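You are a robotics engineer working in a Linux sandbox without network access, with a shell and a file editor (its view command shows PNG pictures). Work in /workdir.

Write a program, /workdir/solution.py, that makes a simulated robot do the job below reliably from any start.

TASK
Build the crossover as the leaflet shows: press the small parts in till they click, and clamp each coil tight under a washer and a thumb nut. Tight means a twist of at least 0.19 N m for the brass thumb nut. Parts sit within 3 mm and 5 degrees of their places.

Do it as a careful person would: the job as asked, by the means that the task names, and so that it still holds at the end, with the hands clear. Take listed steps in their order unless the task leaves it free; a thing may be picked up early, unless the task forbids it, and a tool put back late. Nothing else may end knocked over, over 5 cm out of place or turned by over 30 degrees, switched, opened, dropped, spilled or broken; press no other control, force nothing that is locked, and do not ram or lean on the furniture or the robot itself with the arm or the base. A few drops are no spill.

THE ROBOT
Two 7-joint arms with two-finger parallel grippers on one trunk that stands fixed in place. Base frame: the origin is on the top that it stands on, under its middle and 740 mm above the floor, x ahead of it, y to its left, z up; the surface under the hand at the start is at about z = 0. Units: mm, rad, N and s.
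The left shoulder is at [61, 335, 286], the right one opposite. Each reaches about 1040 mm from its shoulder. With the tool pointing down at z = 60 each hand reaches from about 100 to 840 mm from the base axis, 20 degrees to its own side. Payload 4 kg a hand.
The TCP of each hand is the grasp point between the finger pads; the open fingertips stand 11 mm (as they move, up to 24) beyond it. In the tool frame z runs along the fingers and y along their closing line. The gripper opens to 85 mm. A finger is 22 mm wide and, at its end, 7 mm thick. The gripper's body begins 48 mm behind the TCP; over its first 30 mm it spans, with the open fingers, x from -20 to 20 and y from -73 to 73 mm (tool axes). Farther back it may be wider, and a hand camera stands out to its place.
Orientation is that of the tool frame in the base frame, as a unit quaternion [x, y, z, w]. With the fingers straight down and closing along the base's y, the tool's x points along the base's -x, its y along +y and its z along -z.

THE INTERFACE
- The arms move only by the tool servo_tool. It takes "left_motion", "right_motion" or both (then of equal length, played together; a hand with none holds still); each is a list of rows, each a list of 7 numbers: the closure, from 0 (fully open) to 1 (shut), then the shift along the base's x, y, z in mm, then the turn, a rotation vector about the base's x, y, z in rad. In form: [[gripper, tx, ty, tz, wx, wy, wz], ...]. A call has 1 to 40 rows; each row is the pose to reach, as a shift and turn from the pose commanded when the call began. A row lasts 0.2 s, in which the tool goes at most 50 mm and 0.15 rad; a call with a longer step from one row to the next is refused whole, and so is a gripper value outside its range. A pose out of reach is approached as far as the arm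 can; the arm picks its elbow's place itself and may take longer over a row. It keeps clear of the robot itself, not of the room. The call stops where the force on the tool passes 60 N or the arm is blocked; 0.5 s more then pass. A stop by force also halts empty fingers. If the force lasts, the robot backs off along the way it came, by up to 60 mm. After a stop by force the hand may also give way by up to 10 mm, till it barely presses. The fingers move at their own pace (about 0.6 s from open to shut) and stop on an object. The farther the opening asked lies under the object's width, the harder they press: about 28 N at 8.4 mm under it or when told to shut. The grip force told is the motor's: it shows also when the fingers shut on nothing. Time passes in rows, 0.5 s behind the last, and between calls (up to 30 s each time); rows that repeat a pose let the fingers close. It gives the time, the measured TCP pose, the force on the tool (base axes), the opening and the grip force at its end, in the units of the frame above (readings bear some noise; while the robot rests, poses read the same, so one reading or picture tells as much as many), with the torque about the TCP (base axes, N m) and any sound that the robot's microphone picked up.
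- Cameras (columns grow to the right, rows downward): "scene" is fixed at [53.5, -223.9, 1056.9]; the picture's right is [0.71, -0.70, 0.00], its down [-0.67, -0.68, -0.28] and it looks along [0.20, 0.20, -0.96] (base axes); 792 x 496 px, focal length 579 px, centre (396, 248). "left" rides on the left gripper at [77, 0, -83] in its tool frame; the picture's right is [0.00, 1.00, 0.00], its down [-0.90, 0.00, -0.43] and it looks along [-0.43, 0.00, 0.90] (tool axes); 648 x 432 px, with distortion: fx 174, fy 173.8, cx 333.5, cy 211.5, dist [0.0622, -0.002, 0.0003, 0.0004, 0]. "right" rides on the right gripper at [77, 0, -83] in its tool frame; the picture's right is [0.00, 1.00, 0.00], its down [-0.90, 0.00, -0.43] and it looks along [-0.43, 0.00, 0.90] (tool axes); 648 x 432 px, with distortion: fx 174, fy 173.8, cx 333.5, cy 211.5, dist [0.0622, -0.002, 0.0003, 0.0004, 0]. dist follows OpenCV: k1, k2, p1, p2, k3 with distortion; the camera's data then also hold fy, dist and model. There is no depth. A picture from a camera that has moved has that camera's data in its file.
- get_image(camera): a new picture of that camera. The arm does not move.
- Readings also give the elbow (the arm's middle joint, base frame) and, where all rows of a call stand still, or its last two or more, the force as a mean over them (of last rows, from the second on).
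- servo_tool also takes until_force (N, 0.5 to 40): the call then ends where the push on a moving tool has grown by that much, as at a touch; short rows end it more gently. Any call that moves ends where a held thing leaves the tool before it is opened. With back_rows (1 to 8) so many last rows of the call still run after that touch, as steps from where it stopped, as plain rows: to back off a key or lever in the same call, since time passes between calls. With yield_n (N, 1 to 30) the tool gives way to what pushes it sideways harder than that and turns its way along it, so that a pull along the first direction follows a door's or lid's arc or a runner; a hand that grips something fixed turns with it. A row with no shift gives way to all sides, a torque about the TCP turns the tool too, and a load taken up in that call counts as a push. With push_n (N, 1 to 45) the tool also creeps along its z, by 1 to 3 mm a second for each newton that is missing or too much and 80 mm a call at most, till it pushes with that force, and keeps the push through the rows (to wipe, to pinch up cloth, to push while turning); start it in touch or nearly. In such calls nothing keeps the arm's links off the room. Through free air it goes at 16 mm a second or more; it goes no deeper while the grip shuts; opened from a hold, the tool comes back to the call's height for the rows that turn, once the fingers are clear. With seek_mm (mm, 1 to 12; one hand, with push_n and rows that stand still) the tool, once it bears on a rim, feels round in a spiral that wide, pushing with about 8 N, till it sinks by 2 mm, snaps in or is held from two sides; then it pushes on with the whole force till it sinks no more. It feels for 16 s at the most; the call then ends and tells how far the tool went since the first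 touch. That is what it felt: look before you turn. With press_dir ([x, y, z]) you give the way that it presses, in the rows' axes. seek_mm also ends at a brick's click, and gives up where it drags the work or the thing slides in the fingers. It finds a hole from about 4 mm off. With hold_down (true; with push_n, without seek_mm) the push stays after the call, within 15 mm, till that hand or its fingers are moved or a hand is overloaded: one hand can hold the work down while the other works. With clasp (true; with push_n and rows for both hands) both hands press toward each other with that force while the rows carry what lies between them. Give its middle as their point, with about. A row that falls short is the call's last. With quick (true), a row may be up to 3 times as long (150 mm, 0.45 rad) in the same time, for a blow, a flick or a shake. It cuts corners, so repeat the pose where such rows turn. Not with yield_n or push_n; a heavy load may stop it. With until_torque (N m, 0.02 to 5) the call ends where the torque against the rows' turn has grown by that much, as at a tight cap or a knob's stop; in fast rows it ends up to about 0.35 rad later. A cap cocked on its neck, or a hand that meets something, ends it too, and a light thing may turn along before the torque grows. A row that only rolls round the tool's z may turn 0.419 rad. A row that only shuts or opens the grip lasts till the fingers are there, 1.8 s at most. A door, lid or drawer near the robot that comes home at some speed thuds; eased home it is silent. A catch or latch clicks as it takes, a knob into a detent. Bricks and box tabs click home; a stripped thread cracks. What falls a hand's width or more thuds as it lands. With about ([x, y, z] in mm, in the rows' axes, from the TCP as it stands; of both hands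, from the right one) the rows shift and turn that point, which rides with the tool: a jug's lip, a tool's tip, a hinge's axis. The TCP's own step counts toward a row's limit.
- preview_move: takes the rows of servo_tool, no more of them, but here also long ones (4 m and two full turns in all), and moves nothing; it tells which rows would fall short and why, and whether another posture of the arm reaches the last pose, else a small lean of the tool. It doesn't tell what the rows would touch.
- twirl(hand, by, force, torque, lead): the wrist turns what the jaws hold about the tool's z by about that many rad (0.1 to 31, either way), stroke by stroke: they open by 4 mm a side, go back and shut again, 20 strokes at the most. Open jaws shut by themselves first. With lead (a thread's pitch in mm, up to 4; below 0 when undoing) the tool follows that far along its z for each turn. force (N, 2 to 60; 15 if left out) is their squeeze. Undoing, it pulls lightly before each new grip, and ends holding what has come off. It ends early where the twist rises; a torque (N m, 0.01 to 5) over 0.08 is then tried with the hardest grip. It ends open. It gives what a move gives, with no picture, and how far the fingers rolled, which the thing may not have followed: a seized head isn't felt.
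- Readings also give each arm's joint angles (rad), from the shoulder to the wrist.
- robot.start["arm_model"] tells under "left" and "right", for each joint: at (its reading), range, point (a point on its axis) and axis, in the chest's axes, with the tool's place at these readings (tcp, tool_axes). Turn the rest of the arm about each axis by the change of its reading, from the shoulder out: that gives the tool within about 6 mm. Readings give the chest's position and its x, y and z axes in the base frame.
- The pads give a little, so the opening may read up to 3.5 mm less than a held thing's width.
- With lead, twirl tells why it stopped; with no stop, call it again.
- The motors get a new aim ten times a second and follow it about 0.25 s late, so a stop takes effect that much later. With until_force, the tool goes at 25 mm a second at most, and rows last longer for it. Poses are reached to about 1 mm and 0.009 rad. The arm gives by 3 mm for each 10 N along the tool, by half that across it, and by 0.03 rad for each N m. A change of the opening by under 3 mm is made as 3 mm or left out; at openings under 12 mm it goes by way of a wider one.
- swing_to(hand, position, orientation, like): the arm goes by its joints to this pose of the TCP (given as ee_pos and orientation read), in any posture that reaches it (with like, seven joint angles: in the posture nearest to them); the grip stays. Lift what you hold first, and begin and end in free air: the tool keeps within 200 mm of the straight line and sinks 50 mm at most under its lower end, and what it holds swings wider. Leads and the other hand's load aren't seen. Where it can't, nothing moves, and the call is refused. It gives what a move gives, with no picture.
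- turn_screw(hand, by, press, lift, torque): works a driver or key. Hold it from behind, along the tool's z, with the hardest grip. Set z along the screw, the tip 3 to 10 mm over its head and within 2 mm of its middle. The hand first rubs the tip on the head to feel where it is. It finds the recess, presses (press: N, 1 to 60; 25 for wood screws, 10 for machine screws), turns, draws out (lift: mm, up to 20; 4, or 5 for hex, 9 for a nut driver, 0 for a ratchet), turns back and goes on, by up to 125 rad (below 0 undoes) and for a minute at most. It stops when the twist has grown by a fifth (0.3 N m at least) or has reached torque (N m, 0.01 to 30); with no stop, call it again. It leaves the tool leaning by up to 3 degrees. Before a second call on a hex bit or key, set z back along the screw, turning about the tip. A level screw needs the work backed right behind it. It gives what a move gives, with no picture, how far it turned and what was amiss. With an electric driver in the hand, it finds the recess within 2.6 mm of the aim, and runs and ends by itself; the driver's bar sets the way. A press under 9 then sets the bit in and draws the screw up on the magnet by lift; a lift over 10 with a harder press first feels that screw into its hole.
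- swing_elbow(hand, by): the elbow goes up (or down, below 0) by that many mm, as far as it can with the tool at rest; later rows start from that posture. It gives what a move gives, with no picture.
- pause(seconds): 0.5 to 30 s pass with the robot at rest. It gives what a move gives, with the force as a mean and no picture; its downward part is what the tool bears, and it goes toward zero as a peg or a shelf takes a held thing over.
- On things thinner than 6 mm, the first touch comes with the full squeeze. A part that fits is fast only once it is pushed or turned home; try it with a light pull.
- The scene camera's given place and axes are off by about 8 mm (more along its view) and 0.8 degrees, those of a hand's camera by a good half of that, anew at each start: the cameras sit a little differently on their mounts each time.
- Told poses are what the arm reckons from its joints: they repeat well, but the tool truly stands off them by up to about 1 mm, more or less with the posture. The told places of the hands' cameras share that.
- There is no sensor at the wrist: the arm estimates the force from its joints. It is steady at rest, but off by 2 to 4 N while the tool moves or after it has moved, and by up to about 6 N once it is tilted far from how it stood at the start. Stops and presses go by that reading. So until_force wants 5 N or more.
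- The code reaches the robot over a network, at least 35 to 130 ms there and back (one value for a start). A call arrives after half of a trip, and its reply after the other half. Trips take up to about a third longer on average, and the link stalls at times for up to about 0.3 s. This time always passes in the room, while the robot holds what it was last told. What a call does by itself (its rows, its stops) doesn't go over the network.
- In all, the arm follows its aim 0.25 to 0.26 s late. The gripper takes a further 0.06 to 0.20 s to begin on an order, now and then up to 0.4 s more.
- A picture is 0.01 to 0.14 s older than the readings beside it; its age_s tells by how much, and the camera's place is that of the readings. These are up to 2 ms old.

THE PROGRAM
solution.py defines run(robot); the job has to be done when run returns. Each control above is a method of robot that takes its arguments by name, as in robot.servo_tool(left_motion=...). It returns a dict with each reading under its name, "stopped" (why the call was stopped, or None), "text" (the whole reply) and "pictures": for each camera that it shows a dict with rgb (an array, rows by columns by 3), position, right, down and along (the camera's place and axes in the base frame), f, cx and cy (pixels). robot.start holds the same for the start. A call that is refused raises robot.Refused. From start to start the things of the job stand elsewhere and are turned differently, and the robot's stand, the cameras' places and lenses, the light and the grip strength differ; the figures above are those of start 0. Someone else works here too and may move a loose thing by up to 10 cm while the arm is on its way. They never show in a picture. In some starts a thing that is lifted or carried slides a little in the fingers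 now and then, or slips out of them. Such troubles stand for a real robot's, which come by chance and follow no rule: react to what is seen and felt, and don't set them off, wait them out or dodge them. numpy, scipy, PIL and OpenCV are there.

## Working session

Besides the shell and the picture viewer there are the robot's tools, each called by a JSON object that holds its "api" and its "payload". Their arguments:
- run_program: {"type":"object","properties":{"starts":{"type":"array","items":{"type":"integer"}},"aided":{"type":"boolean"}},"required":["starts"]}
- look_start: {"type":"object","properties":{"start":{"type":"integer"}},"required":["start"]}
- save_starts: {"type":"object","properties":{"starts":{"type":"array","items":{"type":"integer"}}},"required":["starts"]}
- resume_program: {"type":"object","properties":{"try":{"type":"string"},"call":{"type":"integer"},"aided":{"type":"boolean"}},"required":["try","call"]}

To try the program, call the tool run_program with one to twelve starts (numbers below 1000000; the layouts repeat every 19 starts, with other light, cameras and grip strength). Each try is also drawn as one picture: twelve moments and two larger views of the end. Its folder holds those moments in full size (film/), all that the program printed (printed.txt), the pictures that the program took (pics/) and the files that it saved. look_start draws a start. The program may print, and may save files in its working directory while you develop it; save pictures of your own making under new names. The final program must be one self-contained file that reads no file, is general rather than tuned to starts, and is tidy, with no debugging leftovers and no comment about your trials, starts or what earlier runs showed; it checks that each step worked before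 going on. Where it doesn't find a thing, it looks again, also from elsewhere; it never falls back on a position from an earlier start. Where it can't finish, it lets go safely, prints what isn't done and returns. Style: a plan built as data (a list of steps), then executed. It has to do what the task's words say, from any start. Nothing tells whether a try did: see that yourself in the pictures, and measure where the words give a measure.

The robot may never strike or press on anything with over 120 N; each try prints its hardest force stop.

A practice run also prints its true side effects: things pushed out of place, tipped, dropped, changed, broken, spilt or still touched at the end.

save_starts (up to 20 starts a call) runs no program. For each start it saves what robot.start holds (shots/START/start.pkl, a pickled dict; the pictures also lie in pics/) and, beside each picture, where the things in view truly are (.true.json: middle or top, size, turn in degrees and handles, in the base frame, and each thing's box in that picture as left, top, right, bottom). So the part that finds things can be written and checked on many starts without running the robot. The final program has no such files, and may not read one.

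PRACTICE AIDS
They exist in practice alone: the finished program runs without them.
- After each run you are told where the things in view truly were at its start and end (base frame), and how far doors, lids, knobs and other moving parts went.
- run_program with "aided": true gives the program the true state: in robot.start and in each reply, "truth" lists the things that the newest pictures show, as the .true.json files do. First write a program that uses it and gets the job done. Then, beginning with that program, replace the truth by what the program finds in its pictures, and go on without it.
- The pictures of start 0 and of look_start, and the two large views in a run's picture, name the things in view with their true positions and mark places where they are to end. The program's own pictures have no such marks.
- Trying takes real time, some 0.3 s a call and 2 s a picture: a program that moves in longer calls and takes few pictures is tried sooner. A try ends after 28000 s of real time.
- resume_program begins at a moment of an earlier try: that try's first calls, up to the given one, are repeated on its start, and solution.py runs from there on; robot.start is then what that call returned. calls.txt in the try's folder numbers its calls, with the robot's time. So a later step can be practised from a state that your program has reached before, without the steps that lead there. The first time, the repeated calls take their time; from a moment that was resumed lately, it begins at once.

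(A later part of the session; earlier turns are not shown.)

```bash
cd /workdir; cat src/57_parts*
```

```text
# ---------------------------------------------------------------- finding the parts

Sighting = namedtuple("Sighting", "score kind place")
PLAN_STEP = 2.5
STILL_THERE, SEEN = 0.3, 0.4  # the scores that confirm a known part and add a new one
DOUBTED, UNSEEN = 0.42, 0.65  # the scores of a known part that isn't confirmed, and of one out of view
ODD = 0.12  # what it costs a sighting to lie in an unusual way


def bench_colour(views, board):
    points = apply(board, np.vstack([grid(range(-260, -150, 6), range(-150, 60, 6), [0]),
                                     grid(range(-150, 260, 6), range(-200, -125, 6), [0])]))
    samples = []
    for view in views:
        pixels = view.project(points)[None]
        samples.append(view.sample(pixels)[view.sample(pixels, view.open_mask) > 0])
    samples = np.vstack(samples) + 1
    return np.median(samples / samples[:, 1:2], axis=0) * np.median(samples[:, 1])


def plan_view(views, points, names, hidden=None, widest=1.05):
    """Some colour maps at a grid of points, blended from the views that see them most steeply."""
    total, weights = np.zeros((*points.shape[:2], len(names)), np.float32), np.full(points.shape[:2], 1e-6)
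    for view in views:
        steepness = unit(view.eye - points)[..., 2]
        inside = steepness > np.cos(widest)
        if not inside.any():
            continue
        window = np.ix_(inside.any(axis=1), inside.any(axis=0))
        pixels = view.project(points[window])
        weight = view.sample(pixels, view.open_mask) * (inside * steepness ** 6)[window]
        if hidden:
            some = points[window][::4, ::4]
            free = hidden.in_sight(view.eye, some.reshape(-1, 3) + 5 * UP).reshape(some.shape[:2])
            weight *= cv2.resize(free.astype(np.float32), weight.shape[::-1]) > 0.99
        total[window] += np.dstack([view.sample(pixels, view.colours[name]) * weight for name in names])
        weights[window] += weight
    return dict(zip(names, np.moveaxis(total / weights[..., None].astype(np.float32), 2, 0)))


def match_shape(plan, reach, outside, yaws):
    """For each point of a plan view, how well a shape stands out from its rim there, and at which yaw."""
    cells = np.ceil(reach / PLAN_STEP + 4) * PLAN_STEP
    patch = plan_points(np.eye(4), (-cells, cells + 1), (-cells, cells + 1), 0, PLAN_STEP)
    scores = []
    for yaw in yaws:
        distance = outside(patch @ spin(UP, yaw))
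        inner, rim = distance < 0, (distance > 2) & (distance < 9)
        scores.append(cv2.filter2D(plan, -1, (inner / inner.sum() - rim / rim.sum()).astype(np.float32)))
    return np.max(scores, axis=0), np.asarray(yaws)[np.argmax(scores, axis=0)]


def find_leaflet(world, views):
    """The frame of the standing leaflet, from the white margin along its foot; None if it isn't seen."""
    def outside(points):
        return np.where(points[..., 1] > 10, 99, np.maximum(np.abs(points[..., 0]) - LEAFLET_HALF, -points[..., 1]))

    points = plan_points(world.board, (-400, 400), (92, 270), 0, PLAN_STEP)
    plan = plan_view(views, points, ["plain"], widest=1.25)["plain"]
    scores, yaws = match_shape(plan, LEAFLET_HALF, outside, np.arange(-0.3, 0.3, 0.01))
    best = np.unravel_index(scores.argmax(), scores.shape)
    foot = frame(points[best], world.board[:3, :3] @ spin(UP, yaws[best]))
    return foot @ frame((0, -LEAFLET_PROFILE[0][0] - 4, 0)) if scores[best] > 0.3 else None


def prism_edges(corners, low, high):
    """Rows for points on an upright prism's edges: place, stretch of edge, and the normals of the two faces."""
    sides = np.roll(corners, -1, axis=0) - corners
    normals = unit(np.cross(sides, UP))
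    lines = [(corner + z * UP, side, normal, up * UP)
             for corner, side, normal in zip(corners, sides, normals) for z, up in ((low, -1), (high, 1))]
    lines += [(corner + low * UP, (high - low) * UP, before, after)
              for corner, before, after in zip(corners, np.roll(normals, 1, axis=0), normals)]
    rows = []
    for start, stretch, *faces in lines:
        count = int(np.ceil(np.linalg.norm(stretch) / 3))
        rows += [(start + stretch * (k + 0.5) / count, stretch / count, *faces) for k in range(count)]
    return np.array(rows)


@functools.cache
def part_edges(kind):
    x, y, z = np.array(kind.size) / 2
    if kind.shape == "block":
        return prism_edges(np.array([(-x, -y, 0), (x, -y, 0), (x, y, 0), (-x, y, 0)]), -z, z)
    if kind.shape == "tube":
        bands = [(point * y + side * (x - FUSE_CAP) * UP, np.cross(UP, point) * 2, point, point)
                 for point in ring(1, 0, 24) for side in (-1, 1) if kind == FUSE]
        return np.array([*prism_edges(ring(y, 0, 24), -x, x), *bands])[..., ::-1]
    hole = [(point * HOLE_RADIUS + side * z * UP, np.cross(UP, point) * 4, side * UP, side * UP)
            for point in ring(1, 0, 16) for side in (-1, 1)]
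    return np.vstack([prism_edges(ring(x, 0, 40), -z + NUT_HUB * (kind == NUT), z), hole])


def visible_lines(kind, eye):
    """What an eye in a part's frame sees of it: points, their stretches, ways outward and kinds of line."""
    points, stretches, first, second = np.moveaxis(part_edges(kind), 1, 0)
    facing = [((eye - points) * face).sum(axis=1) > 0 for face in (first, second)]
    outline = facing[0] ^ facing[1]
    shown = outline | facing[0] & facing[1] & (np.abs((first * second).sum(axis=1) - 0.75) > 0.245)
    lines = [points[shown], stretches[shown], (first + second)[shown], np.where(outline, "outline", "crease")[shown]]
    if kind.pitch:
        pins = np.vstack([pin_points(kind, out) for out in (2.5, 4, 5.5, 7)])
        pins = pins[Obstacles([solid_round(body_points(kind) * 1.1, ALL_ROUND)]).in_sight(eye, pins)]
        more = [pins, np.tile(3 * UP, (len(pins), 1)), pins * (1, 0, 0), np.full(len(pins), "pin")]
        lines = [np.concatenate(pair) for pair in zip(lines, more)]
    return lines


def line_evidence(view, kind, place, moves, reach):
    """For each line of a part in a view: its weight, how it shifts with the moves, and the evidence across it."""
    points, stretches, outward, sorts = visible_lines(kind, apply(inverse(place), view.eye))
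    pixels = view.project(apply(place, points))
    along = 10 * (view.project(apply(place, points + stretches / 10)) - pixels)
    lengths = np.linalg.norm(along, axis=1) + 1e-6
    along /= lengths[:, None]
    across = along[:, ::-1] * (1, -1)
    across *= np.sign(((view.project(apply(place, points + outward / 10)) - pixels) * across).sum(axis=1))[:, None]
    shifts = np.array([10 * ((view.project(apply(place @ nudge(move / 10), points)) - pixels) * across).sum(axis=1)
                       for move in moves])
    span = int(4 * reach * np.abs(shifts).sum(axis=0).max().clip(0, 40)) + 16
    line = pixels[:, None] + across[:, None] * np.arange(-span, span + 1)[:, None] / 4
    shade = np.sqrt(sum(view.sample(line + k * along[:, None]) for k in (-0.8, 0, 0.8)) / 3)
    shade = cv2.GaussianBlur(shade, (9, 1), 1.5)
    colour = view.sample(line, view.colours[kind.colour])

    def beside(values, by):
        return np.roll(values, by, axis=1), np.roll(values, -by, axis=1)

    step = np.linalg.norm(np.subtract(*beside(shade, 2)), axis=2)
    step = step / (step + 1.0)
    evidence = 2 * (step - cv2.GaussianBlur(step, (33, 1), 8))
    inside, outside = beside(cv2.blur(colour, (9, 1)), 6)
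    evidence += 0.7 * (inside - outside) * (sorts == "outline")[:, None]
    ridge = np.linalg.norm(np.median([np.zeros_like(shade)] + [shade - side for side in beside(shade, 7)], axis=0), axis=2)
    evidence = np.where((sorts == "pin")[:, None], 3 * ridge / (ridge + 0.6) - 1, evidence)
    clear = cv2.erode(view.sample(line, view.open_mask), np.ones((1, 13), np.uint8))
    return lengths * clear[:, span], shifts, evidence * clear


def fit_part(views, kind, place, moves, stiffness=0.0):
    """Moves a part, by up to these moves in its own frame, till its lines match; gives the score and the place."""
    moves = np.array(moves, float)
    tries = grid(*[np.linspace(-1, 1, {1: 21, 2: 15, 3: 11, 4: 7}.get(len(moves), 5))] * len(moves))
    moved, score = np.zeros(len(moves)), 0.0
    for reach in (1, 0.3, 0.1):
        total, weight = np.zeros(len(tries)), 1e-6
        for view in views:
            weights, shifts, evidence = line_evidence(view, kind, place, moves, reach)
            index = np.clip(4 * reach * tries @ shifts + evidence.shape[1] / 2, 0, evidence.shape[1] - 1).astype(int)
            total += evidence[np.arange(len(weights)), index] @ weights
            weight += weights.sum()
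        best = np.argmax(total / weight - stiffness * np.linalg.norm(moved + reach * tries, axis=1))
        moved, score = moved + reach * tries[best], total[best] / weight
        place = place @ nudge(reach * tries[best] @ moves)
    return score, place


def round_axis(kind):
    return {"tube": np.array([1.0, 0, 0]), "disc": UP, "block": np.zeros(3)}[kind.shape]


def moves_of(kind, axes, shifts, turns):
    """Shifts along and turns about these axes in a part's frame, without those that wouldn't show."""
    moves = [np.r_[by * axis, 0, 0, 0] for axis, by in zip(axes, shifts) if by]
    return moves + [np.r_[0, 0, 0, by * axis] for axis, by in zip(axes, turns) if by and abs(axis @ round_axis(kind)) < 0.9]


def best_views(views, kind, place, hidden):
    """The few views that show a part at this place best."""
    corners, ranked = apply(place, body_points(kind)), []
    for view in views:
        way = view.eye - place[:3, 3]
        share, detail = view.sample(view.project(corners)[None], view.open_mask).mean(), way[2] / (way @ way)
        if share > 0.6 and detail > 1 / 650 and hidden.in_sight(view.eye, place[None, :3, 3] + 8 * UP)[0]:
            ranked.append((share ** 3 * detail, view))
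    ranked.sort(key=lambda pair: -pair[0])
    return [view for rank, view in ranked[:3] if rank > 0.3 * ranked[0][0]]


def lying_turns(kind):
    """The ways in which a part can lie, each with the turns that keep its outline, the usual way first."""
    quarter, half = spin((1, 0, 0), np.pi / 2), spin(UP, np.pi)
    on_end = spin((0, 1, 0), np.pi / 2)
    ways = {"tube": [[np.eye(3)], [on_end]], "disc": [[np.eye(3)], [quarter]],
            "block": [[quarter, half @ quarter], [quarter @ quarter], [on_end, half @ on_end]]}[kind.shape]
    return [turns for turns in ways if np.abs(turns[0][2]) @ kind.size < 2.5 * min(kind.size)]


def guesses(world, views, hidden):
    """Where the plan view shows something of a part's colour and outline: kinds with rough places."""
    ground = plan_points(world.board, WORK_AREA[:2], WORK_AREA[2:], 0, PLAN_STEP)
    ground[..., 2] = world.support(ground)
    names = sorted({step.kind.colour for step in PLAN})
    plans = {z: plan_view(views, ground + z * UP, names, hidden) for z in (10, 22)}
    for kind in dict.fromkeys(step.kind for step in PLAN):
        for turns in lying_turns(kind):
            half = np.abs(turns[0]) @ kind.size / 2
            circle = abs(turns[0][2] @ round_axis(kind)) > 0.9

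            def outside(points):
                return np.linalg.norm(points, axis=2) - half[0] if circle else (np.abs(points) - half)[..., :2].max(axis=2)

            plan = plans[10 if half[2] < 10 else 22][kind.colour]
            scores, yaws = match_shape(plan, np.hypot(*half[:2]), outside, [0] if circle else np.arange(12) * np.pi / 12)
            peaks = (scores > 0.35) & (scores == cv2.dilate(scores, np.ones((11, 11), np.uint8)))
            for point, yaw in zip(ground[peaks], yaws[peaks]):
                for turn in turns:
                    yield kind, frame(point + half[2] * UP, world.board[:3, :3] @ spin(UP, yaw) @ turn)


def fit_lying(views, kind, place, height):
    """Fits a part that lies as given, but with its lowest corner at this height."""
    place = frame(UP * (height - apply(place, body_points(kind))[:, 2].min())) @ place
    return fit_part(views, kind, place, moves_of(kind, place[:3, :3], (6, 6, 0), (0, 0, 0.2)))[1]


def fit_leaning(views, kind, place, height):
    """Fits a part that has one end or side up on something, and its lowest corner at this height."""
    for _ in range(2):
        moves = moves_of(kind, place[:3, :3], (5, 5, 0), (0, 0, 0)) + moves_of(kind, np.eye(3), (0, 0, 0), [0.3] * 3)
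        place = fit_part(views, kind, place, moves)[1]
        ray = place[:3, 3] - views[0].eye
        place = frame(ray / ray[2] * (height - apply(place, body_points(kind))[:, 2].min())) @ place
    return place


def rate(views, kind, place):
    """How surely a part lies there. The views may disagree by the little that the arms misjudge."""
    moves = moves_of(kind, place[:3, :3], (2, 2, 0), (0, 0, 0))
    score = np.average([fit_part([view], kind, place, moves)[0] for view in views], weights=(3, 2, 1)[:len(views)])
    usual = abs(place[2, :3] @ lying_turns(kind)[0][0][2]) > 0.985
    return score - ODD * (not (usual or kind.shape == "tube" and abs(place[2, 0]) < 0.15))


def sight_at(world, views, kind, place, hidden):
    """The best fit of a part that lies near a rough place; None if no view shows that place."""
    views = best_views(views, kind, place, hidden)
    if not views:
        return None
    heights = set(world.support(apply(place, body_points(kind))))
    places = [fit_lying(views, kind, place, height) for height in heights]
    if len(heights) > 1 or np.all(np.abs(apply(inverse(world.board), place[:3, 3])[:2]) < BOARD_HALF):
        places.append(fit_leaning(views, kind, frame(5 * UP) @ places[0], min(heights)))
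    return max((Sighting(rate(views, kind, place), kind, place) for place in places), key=lambda seen: seen.score)


def overlaps(part, others):
    core = with_radius(apply(part.place, part_balls(part.kind)[:, :3] * 0.6), 0)
    return any(np.linalg.norm(other.middle - part.middle) < 60 and Obstacles([other.solid()]).clearance(core) < 0
               for other in others)


def best_reading(found, kinds):
    """From scored parts that may overlap, those that together explain the most, at most one for each wanted kind."""
    sites = []
    for score, part in sorted(found, key=lambda pair: -pair[0]):
        site = next((site for site in sites if overlaps(part, [site[0][1]])), None)
        if site is None:
            sites.append(site := [])
        site.append((score, part))
    # A fuse's outline also fits on a resistor, but not the other way round.
    sites = [[pair for pair in site if pair[1].kind != FUSE or all(part.kind != RESISTOR for _, part in site)]
             for site in sites]
    table = [[next((pair for pair in site if pair[1].kind == kind), (0, None)) for site in sites] for kind in kinds]
    gains = np.array([[max(0, score - 0.2) for score, _ in row] for row in table]).reshape(len(kinds), len(sites))
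    return [table[row][column][1] for row, column in zip(*linear_sum_assignment(-gains)) if gains[row, column]]


def update_parts(world, views):
    """Takes in what these views show: known parts are followed or put in doubt, and new ones are added."""
    fitted = [part for part in world.parts if part.fitting]
    hidden = Obstacles(world.furniture() + [part.solid() for part in fitted])

    def in_the_open(place):
        return hidden.clearance(np.r_[place[:3, 3], 0][None]) > 2

    found = []
    for part in world.loose():
        seen = sight_at(world, views, part.kind, part.place, hidden)
        if seen is None:
            found.append((DOUBTED if part.doubted else UNSEEN, part))
        elif seen.score > STILL_THERE:
            part.place, part.doubted = seen.place, False
            found.append((seen.score + 0.04, part))
        else:
            part.doubted = True
            found.append((DOUBTED, part))
    for kind, place in guesses(world, views, hidden):
        seen = in_the_open(place) and sight_at(world, views, kind, place, hidden)
        if seen and seen.score > SEEN and in_the_open(seen.place):
            found.append((seen.score, Part(kind, seen.place)))
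    world.parts = fitted
    world.parts = fitted + best_reading(found, list(world.missing().elements()))


def measure_held(view, kind, held, spread, moves=()):
    """A held part's frame in the tool frame, and its score. The picture gives the line of sight to the part;
    the spread, level and upright, tells in which way it is likely to have come to that line."""
    place, closing = view.tool @ held, view.tool[:3, 1]
    across = unit(np.cross(closing, place[:3, 3] - view.eye))
    way = across * np.square([spread[0], spread[0], spread[1]])
    way = np.r_[place[:3, :3].T @ way * 3 / np.sqrt(way @ across), 0, 0, 0]
    score, place = fit_part([view], kind, place, [way, *moves], stiffness=0.04)
    return score, inverse(view.tool) @ place


def measure_gripped(view, kind, held):
    """A part's frame in the fingers that have just shut on it."""
    return measure_held(view, kind, held, (1.0, 0.5), moves_of(kind, held[:3, :3], (0, 1.5, 0), (0, 0, 0.05)))[1]


def measure_carried(view, kind, held):
    """A carried part's frame in the fingers, where it may have sunk or swung."""
    firm = measure_held(view, kind, held, (0.1, 0.1))[0]
    score, slid = measure_held(view, kind, held, (1.0, 3.5), moves_of(kind, held[:3, :3], (0, 0, 0), (0, 0.3, 0)))
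    shift, turn = np.linalg.norm((slid - held)[:3, 3]), np.linalg.norm(turn_between(held[:3, :3], slid[:3, :3]))
    return slid if score > firm + 0.08 and (shift > 1 or turn > 0.09) else held


def is_seated(view, board, step):
    """Whether the picture shows the step's part down on its seat."""
    seat = board_in_view(view, board) @ frame(step.seat)
    moves = moves_of(step.kind, np.eye(3), (1.2, 1.2, 7), (0, 0, 0))
    score, place = fit_part([view], step.kind, frame(3 * UP) @ seat, moves, stiffness=0.04)
    return score > 0.15 and place[2, 3] < seat[2, 3] + 3
```

```bash
cd /workdir; cat src/60_plan*
```

```text
# ---------------------------------------------------------------- planning

# A route rises straight to a pose, swings through some postures to above its goal and comes straight down.
Route = namedtuple("Route", "rise postures above goal arrival")
Grasp = namedtuple("Grasp", "pose held width opening rank")
Move = namedtuple("Move", "hand part grasp route rest")   # rest: where it is laid down first, if at all
SWING_LEVEL = 72
DETOURS = [(380, 170), (300, 230), (480, 200), (300, 340), (420, 340)]   # radius and height
LEVERS = np.array([600, 600, 300, 500, 300, 330, 90])
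GRASP_TILTS = (0, -0.3, 0.3, -0.6, 0.6, -0.8, 0.75, -0.92, -1.04)
GRASP_SHIFTS = (0, 4, -4, 7.5, -7.5)
RESTING_TILTS = (-1.1, 0.8)
BENCH_TOP = np.array([[0.0, 0.0, 1.0, 0.0]])


class Space:
    """The room that one hand has among some obstacles, with a given opening and load."""

    def __init__(self, hand, obstacles, opening, kind=None, held=None):
        self.hand, self.obstacles = hand, obstacles
        self.balls = hand_balls(opening)
        if kind is not None:
            self.balls = np.vstack([self.balls, moved_balls(part_balls(kind), held)])

    def gap(self, pose):
        return self.obstacles.clearance(moved_balls(self.balls, tool_frame(pose)))

    def follow(self, angles, start, end, margin):
        """The angles after a straight move; None if the arm can't make it or comes too near something."""
        chain = self.hand.chain
        for pose in between([start, end]):
            angles = chain.reach(angles, tool_frame(pose))
            if angles is None or self.gap(pose) < margin:
                return None
        return angles if self.obstacles.clearance(chain.link_balls(chain.forward(angles)[1])) > 10 else None

    def posture_gap(self, angles):
        tool, places, _ = self.hand.chain.forward(angles)
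        return self.obstacles.clearance(np.vstack([moved_balls(self.balls, tool), self.hand.chain.link_balls(places)]))

    def can_swing(self, start, end):
        """Whether the straight line between two postures keeps clear and doesn't dip."""
        margin = min(16, self.posture_gap(start) - 1.5, self.posture_gap(end) - 1.5)
        line = np.linspace(start, end, 3 + int(np.abs(end - start) @ LEVERS / 30))
        heights = [self.hand.chain.forward(angles)[0][2, 3] for angles in (start, end, *line[2::5])]
        return (margin > 2 and min(heights) > min(heights[:2]) - 25
                and all(self.posture_gap(angles) > margin for angles in (*line[4::8], *line)))

    def aloft(self, pose):
        """Poses near this one from which a swing may begin: with the hand and its load above all parts, if it can be."""
        balls = moved_balls(self.balls, tool_frame(pose))
        up = max(0, SWING_LEVEL - (balls[:, 2] - balls[:, 3]).min())
        return [raised(pose, up), backed(pose, up / np.cos(pose[4])), raised(pose, up + 50), backed(pose, 50), pose]

    def ways(self, start, end):
        """Postures to go through between two others, the shortest ways first."""
        yield [end]
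        middle = (start + end) / 2
        for stops in ([middle], [start, end], [start], [end], [start, np.r_[middle[:6], start[6]], end],
                      [start, np.r_[middle[:6], start[6]], np.r_[middle[:6], end[6]], end]):
            for radius, height in DETOURS:
                yield [self.hand.chain.upright(stop, radius, height) for stop in stops] + [end]

    def endings(self, goal, onward):
        """The poses and postures from which the hand can come straight to a goal, and go on from there."""
        for above in self.aloft(goal):
            found = []
            for angles in self.hand.chain.postures(above):
                after = self.follow(angles, above, goal, min(4, self.gap(goal) - 1))
                if after is not None and onward(after) is not None:
                    found.append((above, angles, after))
            if found:
                return found
        return []

    def route(self, start, angles, goal, onward=lambda angles: angles, endings=None):
        """A free way from a pose and its angles to a goal; None if there is none."""
        endings = sorted(endings or self.endings(goal, onward), key=lambda end: np.abs(end[1] - angles).sum())
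        for (above, end, arrival), rise in itertools.product(endings, self.aloft(start)):
            first = angles if np.allclose(rise, start) else self.follow(angles, start, rise, min(4, self.gap(start) - 1))
            for postures in self.ways(first, end) if first is not None else ():
                if all(self.can_swing(*leg) for leg in zip([first] + postures, postures)):
                    return Route(rise, postures, above, goal, arrival)
        return None


def in_reach(hand, pose):
    return any(map(hand.chain.allows, hand.chain.rough_postures(pose)))


def grip_lines(kind):
    """Where the jaws may close on a part: the line and its middle in the part's frame, the width and a cost."""
    middle = np.zeros(3)
    if kind.shape == "disc":
        return [(line, middle, kind.size[0], 0) for line in ring(1, 0, 16)[:8]] + [(UP, middle, kind.size[2], 0)]
    lines = [(line, middle, width, 0) for line, width in zip(np.eye(3), kind.size)]
    if 0 < kind.pitch < 2 * FINGER_HALF:
        lines[2] = (UP, -UP * PIN_LENGTH / 2, kind.size[2] + PIN_LENGTH, 3)
    return lines


def grasp_poses(part):
    """Each way to set the pads on a part as it lies: the tool's pose, the part's width and a cost."""
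    kind, rotation = part.kind, part.place[:3, :3]
    heights = apply(part.place, body_points(kind))[:, 2]
    lowest = heights.min() + 1.8
    axis = rotation @ round_axis(kind)
    for line, middle, width, cost in grip_lines(kind):
        closing, middle = rotation @ line, apply(part.place, middle)
        if abs(closing[2]) > 0.45:
            continue
        curved = axis.any() and abs(axis[2]) < 0.7 and abs(axis @ closing) < 0.5
        if curved:
            lows = [middle[2] - kind.size[1] / 2 + kind.grip]
        else:
            lows = [max(lowest, heights.max() - min(kind.size) + kind.grip), middle[2] + 1]
        for sign, tilt, low in itertools.product((1, -1), GRASP_TILTS, lows):
            if low > heights.max() - 4.5 or kind.pitch and line[2] and abs(tilt) > 0.6:
                continue
            pose = np.array([0, 0, 0, heading(sign * closing) - np.pi / 2, tilt, np.arcsin(sign * closing[2])])
            tips = grid((-FINGER_HALF, FINGER_HALF), (-width / 2, width / 2), [fingertip(width)])
            tips = apply(tool_frame(pose), tips)
            pose[:2] = (middle - tips.mean(axis=0) + level(pose[3]) * FINGER_HALF * np.cos(tilt) * tilt)[:2]
            pose[2] = max(low - curved * 2 * FINGER_HALF * abs(np.sin(tilt)), lowest) - tips[:, 2].min()
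            yield pose, width, cost + 2 * (low > lows[0]) + abs(tilt) * (2 if curved else 1)


def grasp_gap(hand, obstacles, pose, width, opening):
    """The room round the hand as it comes down open and as it shuts."""
    gaps = [Space(hand, obstacles, opening).gap(raised(pose, up)) for up in (0, HOVER / 2, HOVER)]
    return min(gaps + [Space(hand, obstacles, width).gap(pose)])


def centred(held, planned):
    """A part's frame in the hand once the jaws have squared it and drawn it to their middle."""
    turn = turn_between(planned[:3, :3], held[:3, :3])[1]
    return frame((held[0, 3], planned[1, 3], held[2, 3]), spin((0, 1, 0), turn) @ planned[:3, :3])


def tool_poses_at(place, kind, held, tilts):
    """The tool's poses that bring a held part to a place, with the hand level and tilted within limits."""
    poses = []
    for symmetry in symmetries(kind):
        tool = place @ symmetry @ inverse(held)
        if tool[2, 2] < -0.3 and abs(tool[2, 1]) < 0.06:
            poses.append(tool_pose(tool))
    return [pose for pose in poses if tilts[0] <= pose[4] <= tilts[1]]


def seat_poses(step, board, held):
    if step.kind.shape == "tube" and abs(held[1, 0]) > 0.5 or step.kind.pitch and abs(held[1, 2]) > 0.5:
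        return []
    tilts = (-0.1, 0.72) if step.kind.pitch else (-0.07, 0.07)
    return tool_poses_at(board @ frame(step.seat), step.kind, held, tilts)


def seat_hover(step):
    """How far over its seat a part clears the fitting."""
    lowest = step.seat[2] + outer_points(step.kind)[:, 2].min()
    return FITTING_TOPS[step.fitting] + 7 - lowest


def resting_place(kind, x, y, yaw):
    if kind.shape == "block":
        return level_frame(x, y, kind.size[1] / 2, yaw) @ frame((0, 0, 0), spin((1, 0, 0), np.pi / 2))
    return level_frame(x, y, kind.size[2] / 2, yaw)


class Planner:
    """Chooses the hand, the grasp and, for a part that lies awkwardly, a better place to lay it."""

    def __init__(self, rig, world):
        self.rig, self.world = rig, world

    def obstacles(self, hand, without=None, fitting="", more=(BENCH_TOP,)):
        """The other arm counts at its berth, since it goes there first."""
        return Obstacles(self.world.solids(without, fitting) + list(more), hand.other.chain.balls(hand.other.berth))

    def grasps(self, hand, part, without, wanted):
        """The wanted grasps that are in reach and have room, the best first."""
        obstacles, found = self.obstacles(hand, without, more=()), []
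        for middle, width, cost in grasp_poses(part):
            balls = moved_balls(hand_balls(width), tool_frame(middle))
            if (balls[:, 2] - balls[:, 3] * 1.1).min() < 1 or not in_reach(hand, middle):
                continue
            for aside in GRASP_SHIFTS:
                pose = np.r_[middle[:3] + aside * np.cos(middle[4]) * level(middle[3]), middle[3:]]
                held = inverse(tool_frame(pose)) @ part.place
                if not wanted(held):
                    break
                gap, play = max((min(grasp_gap(hand, obstacles, pose, width, width + play), play / 2), play)
                                for play in (14, 10, 7, 5))
                if gap > 1.2:
                    rank = min(gap, 5) - cost - 0.25 * abs(aside) - 0.1 * abs(wrap(pose[3] - hand.pose[3]))
                    found.append(Grasp(pose, held, width, width + play, rank))
                if gap > 4 or gap < -9:
                    break
        return sorted(found, key=lambda grasp: -grasp.rank)

    def delivery(self, hand, part, held, width, start, angles, goals, hover, fitting=""):
        """The first goal to which the held part can be carried and lowered, with the route to above it."""
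        carrying = Space(hand, self.obstacles(hand, part), width, part.kind, held)
        leaving = Space(hand, self.obstacles(hand, part, fitting), width + 8)

        def effort(goal):
            return min((np.abs(end - angles).sum() + 1.2 * abs(end[6]) for end in hand.chain.rough_postures(goal)
                        if hand.chain.allows(end)), default=np.inf)

        for goal in sorted(goals, key=effort):
            over = raised(goal, hover)
            if in_reach(hand, goal) and min(leaving.gap(goal), carrying.gap(over) - 2) > 1:
                route = carrying.route(start, angles, over, lambda end: leaving.follow(end, over, raised(goal, -1), -1))
                if route:
                    return goal, route
        return None

    def approach(self, hand, part, without, grasp):
        """The route to the hover pose of a grasp that the arm can come down to; None if there is none."""
        space = Space(hand, self.obstacles(hand, without, more=(part.solid(), BENCH_TOP)), grasp.opening)
        hover = raised(grasp.pose, HOVER)
        return space.route(hand.pose, hand.angles, hover, lambda end: space.follow(end, hover, grasp.pose, -np.inf))

    def hands_for(self, point):
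        return sorted(self.rig.hands, key=lambda hand: 60 * hand.parked - hand.side * point[1])

    def direct_move(self, step, part, without, least_rank, tries=4):
        for hand in self.hands_for(part.middle):
            def goals(held):
                return [pose for pose in seat_poses(step, hand.board, held) if in_reach(hand, pose)]

            for grasp in self.grasps(hand, part, without, goals)[:tries]:
                route = grasp.rank >= least_rank and self.approach(hand, part, without, grasp)
                if route and self.delivery(hand, without, grasp.held, grasp.width, route.goal, route.arrival,
                                           goals(grasp.held), seat_hover(step), step.fitting):
                    return Move(hand, part, grasp, route, None)
        return None

    def free_places(self, part):
        """Places on the bare bench with room round them, the nearest first."""
        spots = apply(self.world.board, grid(np.arange(-360, 361, 40), np.arange(-330, 91, 40), [12]))
        obstacles = Obstacles(self.world.solids(part))
        spots = [spot for spot in spots if obstacles.clearance(np.r_[spot, 0][None]) > part.kind.size[0] / 2 + 24]
        spots.sort(key=lambda spot: np.linalg.norm(spot - part.middle) + 0.5 * np.linalg.norm(spot - (220, 0, 0)))
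        yaws = {"disc": 1, "tube": 2, "block": 12}[part.kind.shape]
        turn = np.pi / 2 if part.kind.shape == "tube" else np.pi / 6
        return [resting_place(part.kind, *spot[:2], k * turn) for spot in spots for k in range(yaws)]

    def resting_move(self, step, part):
        grasps = [(hand, grasp) for hand in self.hands_for(part.middle)
                  for grasp in self.grasps(hand, part, part, lambda held: True)]
        grasps.sort(key=lambda pair: -pair[1].rank)
        places = self.free_places(part)

        @functools.cache
        def good(index):
            return self.direct_move(step, Part(part.kind, places[index]), part, 3, tries=2) is not None

        routes = ((hand, grasp, self.approach(hand, part, part, grasp)) for hand, grasp in grasps)
        for hand, grasp, route in itertools.islice((entry for entry in routes if entry[2]), 10):
            for index, place in enumerate(places):
                goals = [goal for goal in tool_poses_at(place, part.kind, grasp.held, RESTING_TILTS) if in_reach(hand, goal)]
                if goals and good(index) and self.delivery(hand, part, grasp.held, grasp.width, route.goal,
                                                           route.arrival, goals, HOVER):
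                    return Move(hand, part, grasp, route, place)
        return None

    def choose(self, step):
        parts = sorted(self.world.loose(step.kind),
                       key=lambda part: np.linalg.norm(part.middle - apply(self.world.board, step.seat)))
        ways = [lambda part: self.direct_move(step, part, part, 1.5),
                lambda part: self.resting_move(step, part),
                lambda part: self.direct_move(step, part, part, -5)]
        for way, part in itertools.product(ways, parts):
            move = way(part)
            if move:
                return move
        raise Trouble(f"there is no safe way to take the {step.kind.name}")
```

```bash
cd /workdir; cat src/70_build*; cat xtruth.py xlog.py xspy.py xres.py mkres.py tr.py
```

```text
# ---------------------------------------------------------------- building

HIGH = 335
UNSEEN_BENCH = box_solid(-2000, 2000, -2000, 2000, 280)
ATTEMPTS = 12
# Calibration poses over the board, and the places that each hand surveys: for the left hand, in the board's frame.
BOARD_VIEWS = [(0, 35, 105, 0, 0), (0, 10, 95, 0, 0.35), (-15, 0, 100, 0.8, -0.3), (0, 0, 130, 1.2, 0),
               (20, 0, 100, 1.57, 0), (0, -25, 100, 2.6, -0.1)]
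SURVEY_POINTS = [(-60, -230), (-260, -200), (-280, -10), (-290, 170), (-100, 50)]


class Builder:
    def __init__(self, robot):
        self.rig = Rig(robot)
        self.world = self.planner = None

    # ---- getting about

    def space(self, hand, opening):
        solids = self.world.solids(hand.part) if self.world else ROBOT_SOLIDS + [UNSEEN_BENCH]
        obstacles = Obstacles(solids + [BENCH_TOP], hand.other.chain.balls(hand.other.angles))
        return Space(hand, obstacles, opening, hand.part and hand.part.kind, hand.held)

    def travel(self, hand, goals, margin=10):
        """Goes to the first of these poses to which there is a free way; tells whether there was one."""
        space = self.space(hand, hand.opening)
        for goal in goals:
            route = space.gap(goal) > margin and space.route(hand.pose, hand.angles, goal)
            if route:
                hand.drive(route)
                return True
        return False

    def choose_berth(self, hand):
        space = Space(hand, Obstacles(self.world.solids()), FULL_OPENING)
        berths = [hand.chain.upright([-angle, 0, 0, 0, 0, 0, 0], radius, HIGH)
                  for angle, radius in itertools.product((0.9, 0.5, 0.1, -0.2), (400, 330, 270))]
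        hand.berth = max(berths, key=lambda berth: min(space.posture_gap(berth), 30))

    def park(self, hand):
        if not hand.parked:
            goal = tool_pose(hand.chain.forward(hand.berth)[0])
            route = self.space(hand, hand.opening).route(hand.pose, hand.angles, goal, endings=[(goal, hand.berth, hand.berth)])
            if route is None:
                raise Trouble(f"the {hand.name} hand has no way out of the other's way")
            hand.drive(route)

    def look_over(self, hand, point, height=250, turn=0.0):
        """A picture from straight over a point; None if this hand can't get there."""
        self.park(hand.other)
        poses = []
        for up, yaw in itertools.product((0, 90), (0, 0.8, -0.8, 1.6, -1.6, 2.4, -2.4, np.pi)):
            pose = np.array([0, 0, 0, hand.pose[3] + turn + yaw, -0.1, 0])
            pose[:3] = np.r_[point[:2], height + up] - apply(tool_frame(pose), CAMERA_MOUNT[:3, 3])
            poses.append(pose)
        if not self.travel(hand, poses, margin=30):
            return None
        if hand.opening < FULL_OPENING - 5:
            hand.set_opening(FULL_OPENING)
        return hand.look()

    # ---- finding things

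    def find_bench(self):
        """Looks for the board from high up; till the room is known, the hands only go straight inward."""
        for hand in self.rig.hands:
            hand.aim_opening(FULL_OPENING)
            hand.go(at_height(hand.pose, HIGH))
        views = []
        for x, y, tilt in ((330, 150, -0.1), (360, 130, -0.4), (350, 260, -0.3)):
            for hand in sorted(self.rig.hands, key=lambda hand: hand.side * hand.pose[1]):
                space = self.space(hand, hand.opening)
                for yaw in (0, 0.4, -0.4, 0.8, -0.8):
                    pose = np.array([x, y * hand.side, HIGH, yaw * hand.side, tilt, 0])
                    if space.follow(hand.angles, hand.pose, pose, 10) is not None:
                        hand.go(pose)
                        break
                views.append((hand, hand.look()))
            board = find_board([view for _, view in views])
            if board is not None:
                self.world = World(board)
                self.planner = Planner(self.rig, self.world)
                for hand in self.rig.hands:
                    self.choose_berth(hand)
                return views
        raise Trouble("the board is nowhere to be seen")

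    def calibrate_hand(self, hand):
        self.park(hand.other)
        board, views = self.world.board, []
        for up in (0, 25, 50):
            for x, y, z, yaw, tilt in BOARD_VIEWS:
                pose = np.r_[apply(board, (x * hand.side, y, z + up)), heading(board[:3, 1]) + yaw * hand.side, tilt, 0]
                if self.travel(hand, [pose, raised(pose, 40)]):
                    views.append(hand.look())
            fit = calibrate(views, board) if len(views) >= 4 else None
            if fit:
                hand.mount, hand.board = fit
                return views
        raise Trouble(f"the {hand.name} camera doesn't make out the board's print")

    def survey(self, hand, height=250, turn=0.0):
        views = [self.look_over(hand, apply(self.world.board, (x * hand.side, y, 0)), height, turn)
                 for x, y in SURVEY_POINTS]
        return [view for view in views if view]

    def prepare(self):
        """Finds the board, calibrates both cameras, and finds the leaflet and the parts."""
        overviews = self.find_bench()
        views = []
        for hand in self.rig.hands:
            own = self.calibrate_hand(hand)
            hand.bench = bench_colour(own, hand.board)
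            for view in own + [view for taker, view in overviews if taker is hand]:
                view.mount, view.bench = hand.mount, hand.bench
                views.append(view)
        left, right = self.rig.hands
        self.world = self.planner.world = World(left.board)
        leaflet = find_leaflet(self.world, views)
        if leaflet is not None:
            self.world.leaflet, self.world.leaflet_half = leaflet, LEAFLET_HALF + 6
        update_parts(self.world, self.survey(right) + self.survey(left))
        if self.world.missing():
            update_parts(self.world, self.survey(left, 200, 0.8) + self.survey(right, 200, -0.8))

    def search_near(self, point):
        """Looks round a point from two sides and takes in what lies there now."""
        for hand in self.planner.hands_for(point):
            views = [self.look_over(hand, point, 230), self.look_over(hand, point + (45, 0, 0), 210, 1.2 * hand.side)]
            if any(views):
                update_parts(self.world, [view for view in views if view])
                return

    def search(self, kind):
        """Makes sure of where the parts of a kind are: looks where one was last, then all over the bench."""
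        for part in self.world.loose(kind):
            if part.doubted and part in self.world.parts:
                self.search_near(part.middle)
        self.world.parts = [part for part in self.world.parts if part.kind != kind or not part.doubted]
        for (height, turn), hand in itertools.product(((220, 0.8), (300, -0.8)), self.rig.hands):
            if kind in self.world.missing():
                update_parts(self.world, self.survey(hand, height, turn * hand.side))
        if not self.world.loose(kind):
            raise Trouble(f"no {kind.name} is to be seen")

    # ---- taking and laying down

    def pick(self, move):
        """Takes the part; tells False if it no longer lies as the move was planned."""
        hand, part, grasp = move.hand, move.part, move.grasp
        self.park(hand.other)
        hand.drive(move.route, grasp.opening)
        update_parts(self.world, [hand.look()])
        if part.doubted or part not in self.world.parts:
            return False
        pose = facing_like(tool_pose(part.place @ inverse(grasp.held)), grasp.pose)
        obstacles = self.planner.obstacles(hand, part, more=())
        if (np.abs((pose - grasp.pose) / (8, 8, 3, 0.15, 0.1, 0.1)).max() > 1
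                or grasp_gap(hand, obstacles, pose, grasp.width, grasp.opening) < 0.5):
            return False
        part.doubted = True
        hand.go(raised(pose, HOVER - 8))
        if hand.feel_to(pose) and hand.feel_to(pose) and hand.pose[2] > pose[2] + 2:
            raise Trouble(f"the fingers met something on the way down to the {part.kind.name}")
        if not hand.grips(grasp.width):
            hand.set_opening(grasp.opening)
            raise Trouble(f"the fingers didn't get the {part.kind.name} squarely")
        hand.held = measure_gripped(hand.look(), part.kind, centred(inverse(hand.tool) @ part.place, grasp.held))
        hand.part, part.doubted = part, False
        hand.rise()
        return True

    def carry(self, hand, goals, hover, fitting=""):
        """Brings the held part over one of the goals and tells which; None if none can be had."""
        found = self.planner.delivery(hand, hand.part, hand.held, hand.opening, hand.pose, hand.angles,
                                      goals, hover, fitting)
        if found is None:
            return None
        hand.drive(found[1])
        return found[0]

    def let_go(self, hand):
        part = hand.give_up_part()
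        hand.set_opening(hand.opening + 9)
        return part

    def lay_down(self, hand, places):
        for place in places:
            goal = self.carry(hand, tool_poses_at(place, hand.part.kind, hand.held, RESTING_TILTS), HOVER)
            if goal is not None:
                hand.feel_to(raised(goal, -0.5), force=8)
                self.let_go(hand).place = place
                hand.rise()
                return
        raise Trouble(f"there is no room to lay the {hand.part.kind.name} down")

    # ---- the leaflet's actions; each begins with the part in the hand

    def over_seat(self, hand, step):
        """Holds the part over its seat, as one picture shows both; gives the tool's pose at the seat."""
        hover = seat_hover(step)
        goal = self.carry(hand, seat_poses(step, hand.board, hand.held), hover, step.fitting)
        if goal is None:
            raise Trouble(f"there is no way to bring the {step.kind.name} to {step.fitting}")
        view = hand.look()
        seat = board_in_view(view, hand.board) @ inverse(hand.board) @ tool_frame(goal) @ hand.held
        hand.held = measure_carried(view, step.kind, hand.held)
        goal = tool_pose(seat @ inverse(hand.held))
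        hand.go(raised(goal, hover - 3))
        self.rig.sounds.clear()
        return goal

    def lower(self, hand, goal, within, forces=(10, 10)):
        """Lowers the part with a light touch till it is within a height of its seat."""
        for force in forces:
            hand.feel_to(raised(goal, -1), force, step=2.5)
            if hand.pose[2] < goal[2] + within:
                return True
        return False

    def feel_in(self, hand, goal, within):
        """Lowers the part onto its stud or into its holes, feeling round for them if it bears on a rim."""
        if self.lower(hand, goal, within):
            return
        hand.servo([tool_pose(hand.aim)] * 2, push_n=9, seek_mm=4, press_dir=[0, 0, -1])
        hand.aim = hand.tool
        if not self.lower(hand, np.r_[hand.pose[:2], goal[2:]], within):
            raise Trouble(f"the {hand.part.kind.name} doesn't find its way in")

    def press_home(self, hand, goal):
        """Lets go of the part and presses on its top with the shut fingertips till it clicks; else takes it back."""
        grip, width, top = hand.pose, hand.opening, apply(tool_frame(goal) @ hand.held, UP * hand.part.kind.size[2] / 2)
        part = self.let_go(hand)
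        if self.rig.heard("snap", "click"):
            return
        part.doubted = True
        pose = np.r_[top + UP * fingertip(0), grip[3], 0, 0]
        hand.rise(part.kind.size[2] + 14)
        hand.aim_opening(0)
        hand.go(raised(pose, 24))
        hand.go(raised(pose, 11))
        for force in (24, 36):
            hand.feel_to(raised(pose, -0.5 * force - 2), force, step=1.5)
            if self.rig.heard("snap", "click"):
                return
        hand.go(raised(pose, 24))
        hand.aim_opening(width + 9)
        hand.go(raised(grip, HOVER))
        if self.rig.heard("snap", "click"):
            return
        hand.feel_to(grip)
        if hand.grips(width):
            hand.part = part
        else:
            hand.set_opening(width + 9)
        raise Trouble(f"the {part.kind.name} doesn't click in")

    def clip_in(self, hand, step):
        goal = self.over_seat(hand, step)
        for shift in (0, 1.5, -1.5):
            aim = np.r_[goal[:3] + shift * hand.board[:3, 0], goal[3:]]
            if shift:
                hand.go(raised(aim, seat_hover(step) - 3))
            if self.lower(hand, raised(aim, 3), 4.5):
                return self.press_home(hand, aim)
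        raise Trouble(f"the {step.kind.name} doesn't lie down in its clip")

    def plug_in(self, hand, step):
        goal = self.over_seat(hand, step)
        self.feel_in(hand, goal, 6.5)
        goal = np.r_[hand.pose[:2], goal[2:]]
        if not self.rig.heard("snap", "click"):
            hand.feel_to(raised(goal, -6), force=20, step=1.5)
        self.press_home(hand, goal)

    def slide_on(self, hand, step):
        self.feel_in(hand, self.over_seat(hand, step), 2.5)
        self.let_go(hand)

    def is_tight(self, hand, width):
        """Twists on with the hardest grip. On a tight nut the pads ride over its facets, which spreads them."""
        if not hand.grips(width):
            return False
        openings = [hand.opening]
        for _ in range(9):
            hand.servo([tool_pose(hand.aim) - (0, 0, 0, 0.06, 0, 0)] * 2)
            openings.append(hand.opening)
        hand.set_opening(width + 10)
        return np.ptp(openings) > 0.7

    def screw_on(self, hand, step):
        goal = self.over_seat(hand, step)
        self.feel_in(hand, goal, seat_hover(step) - 6)
        nut = self.let_go(hand)
        nut.doubted = True
        hand.go(np.r_[nut.middle[:2], hand.pose[2:4], 0, 0])
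        for _ in range(8):
            reply = hand.call("twirl", hand=hand.name, by=31, force=15, torque=NUT_TORQUE, lead=THREAD_PITCH)
            if reply["stopped"] and hand.pose[2] < goal[2] + 4 and self.is_tight(hand, NUT.size[0]):
                return
            if hand.pose[2] < goal[2] - 1.5:
                break
        raise Trouble("the thumb nut doesn't come tight")

    # ---- a whole step

    def try_step(self, step):
        """One pick and place; tells whether it finished the step."""
        self.search(step.kind)
        move = self.planner.choose(step)
        hand, part = move.hand, move.part
        if not self.pick(move):
            return False
        if move.rest is not None:
            self.lay_down(hand, itertools.chain([move.rest], self.planner.free_places(part)))
            return False
        getattr(self, step.action)(hand, step)
        part.place, part.fitting, part.doubted = hand.board @ frame(step.seat), step.fitting, False
        hand.rise()
        is_seated(hand.look(), hand.board, step)
        return True

    def recover(self):
        """Frees the working hand and lays down what it holds."""
        for hand in self.rig.hands:
            if not hand.parked:
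                hand.rise(max(0, 75 - hand.pose[2]))
            if hand.part:
                hand.part.place, hand.part.doubted = hand.tool @ hand.held, False
                self.lay_down(hand, self.planner.free_places(hand.part))

    def do(self, step):
        troubled = False
        for _ in range(ATTEMPTS):
            try:
                if troubled:
                    self.recover()
                troubled = False
                if self.try_step(step):
                    return
            except Trouble as trouble:
                print(f"{step.fitting}: {trouble}")
                troubled = True
        raise Trouble(f"the {step.kind.name} could not be fitted")

    def stand_clear(self):
        """Lays down whatever is still held and takes both hands away."""
        for hand in self.rig.hands:
            try:
                if hand.part:
                    self.recover()
                self.park(hand)
            except Trouble as trouble:
                print(trouble)


def run(robot):
    builder, todo = Builder(robot), list(PLAN)
    try:
        builder.prepare()
        while todo:
            builder.do(todo[0])
            todo.pop(0)
    except Trouble as trouble:
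        print(f"Stopped: {trouble}")
    if builder.world:
        builder.stand_clear()
    for step in todo:
        print(f"Not done: {step.kind.name} at {step.fitting}")
    if not todo:
        print("The crossover is built.")

KINDS={'blue cap':BLUE,'yellow cap':YELLOW,'red cap':RED,'fuse':FUSE,'resistor':RESISTOR,'plug':PLUG,'large copper':LARGE_COIL,'small copper':SMALL_COIL,'clamp washer':WASHER,'thumb nut':NUT}
def kind_of(o): return next((k for n,k in KINDS.items() if n in o['name']),None)
def truth_part(o):
    k=kind_of(o); c=np.array(o['centre']); y=np.radians(o['yaw'])
    if k.shape=='block':
        P=level_frame(*c,y)@frame((0,0,0),spin((1,0,0),np.radians(o['tilt'])))@frame((0,0,4))
        if abs(o['tilt']-90)<3: P[2,3]=round((c[2]-k.size[1]/2)/12)*12+k.size[1]/2
    else:
        P=level_frame(*c,y); h=k.size[2]/2; z=round((c[2]-h)/12)*12+h
        if abs(z-c[2])<.8: P[2,3]=z
        elif k.shape=='tube' and c[2]-h<11: P=P@frame((0,0,0),spin((0,1,0),-np.radians(o['tilt'])))
    return Part(k,P)

# ---- logging of every view, for offline work
import pickle, sys, time as _time
np.set_printoptions(suppress=True, linewidth=200, precision=2)
LOG = dict(views=[], notes=[])
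_look = Hand.look
def _logged_look(self):
    reply = self.rig.robot.get_image(camera=self.name)
    v = View(reply["pictures"][self.name], self.tool[:3, 3], self.opening, self.mount, self.bench)
    v.truth = reply.get("truth"); v.index = len(LOG['views']) + 1
    d = {k: x for k, x in vars(v).items() if k != 'rgb'}
    b = BUILDER[0]
    d.update(hand=self.name, caller=sys._getframe(1).f_code.co_name, part=self.part and self.part.kind.name, held=self.held, time=self.rig.readings['time'],
             board=self.board, step=STEP[0], parts=b.world and [(p.kind.name, p.place.copy(), p.fitting) for p in b.world.parts],
             other=self.other.angles, angles=self.angles)
    LOG['views'].append(d)
    return v
Hand.look = _logged_look
BUILDER, STEP = [None], [None]
_init = Builder.__init__
def _init2(self, robot):
    _init(self, robot); BUILDER[0] = self
Builder.__init__ = _init2
_do = Builder.do
def _do2(self, step):
    STEP[0] = PLAN.index(step); print(f"-- {STEP[0]} {step.kind.name} t={self.rig.readings['time']:.0f} view {len(LOG['views'])} call {_N[0]}", file=_TR, flush=True); _do(self, step)
Builder.do = _do2
_pick = Builder.pick
def _pick2(self, move):
    print(f"   pick {move.hand.name} at {move.part.middle.round(0)} yaw/tilt {move.grasp.pose[3:5]} w {move.grasp.width} rank {move.grasp.rank:.1f} rest {None if move.rest is None else move.rest[:2, 3].round(0)}", file=_TR, flush=True)
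    return _pick(self, move)
Builder.pick = _pick2
_run = run
def run(robot):
    t0 = _time.time()
    try:
        _run(robot)
    finally:
        b = BUILDER[0]
        LOG['cal'] = {h.name: (h.mount, h.board) for h in b.rig.hands}
        LOG['leaflet'] = b.world and b.world.leaflet
        LOG['start'] = {k: v for k, v in robot.start.items() if k != 'pictures'}
        pickle.dump(LOG, open('log.pkl', 'wb'))
        print('real', round(_time.time() - t0), 's; sim', b.rig.readings['time'])
_TR = open('trace.txt', 'w'); _N = [0]
_call = Rig.call
def _call2(self, control, **a):
    _N[0] += 1; _t = _time.time()
    try: r = _call(self, control, **a)
    except Trouble as e:
        print(_N[0], control, 'REFUSED', e, file=_TR, flush=True); raise
    h = next(x for x in self.hands if a.get('hand') == x.name or f'{x.name}_motion' in a)
    f = sys._getframe(1); chain = []
    while f and len(chain) < 6: chain.append(f.f_code.co_name); f = f.f_back
    rows = a.get(f'{h.name}_motion')
    print(_N[0], f"{r['time']:.1f}", f'[{_time.time() - _t:.1f}]', h.name[0], '<'.join(c for c in chain if c[0] not in '_<' and c not in ('call', 'servo')), rows and (len(rows), np.array(rows[-1])), {k: v for k, v in a.items() if k in ('until_force', 'push_n', 'seek_mm', 'until_torque')} or '',
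          '->', h.pose, 'j7', round(h.angles[6], 1), 'w', h.opening, 'F', h.reading('contact_force'), 'Tz', h.reading('wrist_torque')[2], r['stopped'] or '', r.get('heard') or '',
          {k: v for k, v in r.items() if k not in KNOWN and 'mean' not in k and 'allow' not in k} or '', file=_TR, flush=True)
    return r
KNOWN = {f'{h}_{k}' for h in ('left', 'right') for k in ('ee_pos', 'orientation', 'contact_force', 'wrist_torque', 'grip_width', 'grasp_force', 'joint angles', 'elbow')} | {'time', 'stopped', 'text', 'pictures', 'truth', 'chest position', 'chest axes', 'heard'}
Rig.call = _call2
_look2 = Hand.look
def _logged_look2(self):
    _N[0] += 1; v = _look2(self); LOG['views'][-1].update(call=_N[0], caller=sys._getframe(1).f_code.co_name); return v
Hand.look = _logged_look2

def _tinit2(self, *a):
    Exception.__init__(self, *a); print('TROUBLE', *a, file=_TR, flush=True)
Trouble.__init__ = _tinit2

# ---- spies: what perception concluded, beside the truth where it is given
def _truths(view): return view.truth['things'] if isinstance(view.truth, dict) else view.truth or []
def _off(view, kind, place):
    c = apply(place, [0, 0, -4 if kind.pitch else 0])
    o = min([o for o in _truths(view) if kind_of(o) == kind], key=lambda o: np.linalg.norm(o['centre'] - c), default=None)
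    return o and f"true{np.round(view.tool[:3, :3].T @ (o['centre'] - c), 1)} tilt {o['tilt']}"
def _note(*a): print('   ', *a, file=_TR, flush=True)
_mg, _mc, _bv, _is, _up = measure_gripped, measure_carried, board_in_view, is_seated, update_parts
def _delta(a, b): return np.round(b[:3, 3] - a[:3, 3], 1), np.round(1000 * turn_between(a[:3, :3], b[:3, :3]))
def measure_gripped(view, kind, held):
    r = _mg(view, kind, held); _note('GRIPPED', kind.name, *_delta(held, r), _off(view, kind, view.tool @ r)); return r
def measure_carried(view, kind, held):
    r = _mc(view, kind, held); _note('CARRIED', kind.name, *_delta(held, r), _off(view, kind, view.tool @ r)); return r
def board_in_view(view, board):
    r = _bv(view, board); s = frame(PLAN[STEP[0]].seat); _note('BOARD', *_delta(board @ s, r @ s)); return r
def is_seated(view, board, step):
    r = _is(view, board, step); _note('SEATED', step.kind.name, r, _off(view, step.kind, board @ frame(step.seat))); return r
def update_parts(world, views):
    before = {id(p): (p, p.place.copy()) for p in world.parts}; t = _time.process_time(); _up(world, views)
    ch = [f"{'?' * p.doubted}{p.kind.name}{' new' + str(p.middle.round(0)) if id(p) not in before else ''}" for p in world.parts
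          if p.doubted or id(p) not in before or np.linalg.norm(p.middle - before[id(p)][1][:3, 3]) > 3]
    _note('UPDATE', len(views), f'{_time.process_time() - t:.1f}s', ch if before else '', dict((k.name, n) for k, n in world.missing().items()) or '')

def resume_builder(robot, log):
    robot.start.setdefault('arm_model', log['arm_model'])
    b = Builder(robot)
    for h in b.rig.hands: h.mount, h.board = log['cal'][h.name]
    b.world = World(b.rig.hands[0].board); b.planner = Planner(b.rig, b.world)
    for h in b.rig.hands: b.choose_berth(h)
    b.world.leaflet, b.world.leaflet_half = log['leaflet'], LEAFLET_HALF + 3
    kinds = {s.kind.name: s.kind for s in PLAN}
    for name, place, fitting in log['parts']:
        p = Part(kinds[name], place); p.fitting = fitting; b.world.parts.append(p)
    return b
def _run(robot):
    b = resume_builder(robot, STATE)
    try:
        for step in PLAN[STATE['step']:]: b.do(step)
    except Trouble as t: print('Stopped', t)
    b.stand_clear()
"""mkres.py RUN CALL: writes xstate.py, the state of a run at its first picture from that call on"""
import pickle,sys,base64
L=pickle.load(open(f'runs/{sys.argv[1]}/log.pkl','rb')); call=int(sys.argv[2])
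v=[v for v in L['views'] if v.get('call',0)>call][0]
d=dict(arm_model=L['start']['arm_model'],cal=L['cal'],leaflet=L['leaflet'],parts=v['parts'],step=v['step'],call=call)
print('from view at call',v.get('call'),'step',v['step'],v['caller'])
open('xstate.py','w').write(f"\nimport pickle,base64\nSTATE = pickle.loads(base64.b64decode({base64.b64encode(pickle.dumps(d))!r}))\n_N[0] = STATE['call']\n")
import sys,re
"""tr.py RUN [from to] [-a]: the trace without the travelling"""
a=[x for x in sys.argv[1:] if x!='-a']; lo,hi=(int(a[1]),int(a[2])) if len(a)>1 else (0,9999); n=0
for l in open(f'runs/{a[0]}/trace.txt'):
    m=re.match(r'(\d+) ',l)
    if m: n=int(m[1])
    if not lo<=n<=hi: continue
    if m and '-a' not in sys.argv and re.search(r'<drive|<survey|find_bench',l) and 'REFUSED' not in l and not re.search(r'Tz \S+ \w',l): continue
    l=re.sub(r'\(\d+, array\(.*?\)\)|None|<try_step|<do\b|<run|\[\d+\.\d\] |\'until_force\': |Tz \S+','',l); l=re.sub(r' +',' ',l); l=re.sub(r'stopped in row (\d+) \(\w+ hand\): the force on the tool changed.*?(snap|click|thud|$)',r'TOUCH \2',l)
    print(l.rstrip()[:210])
```

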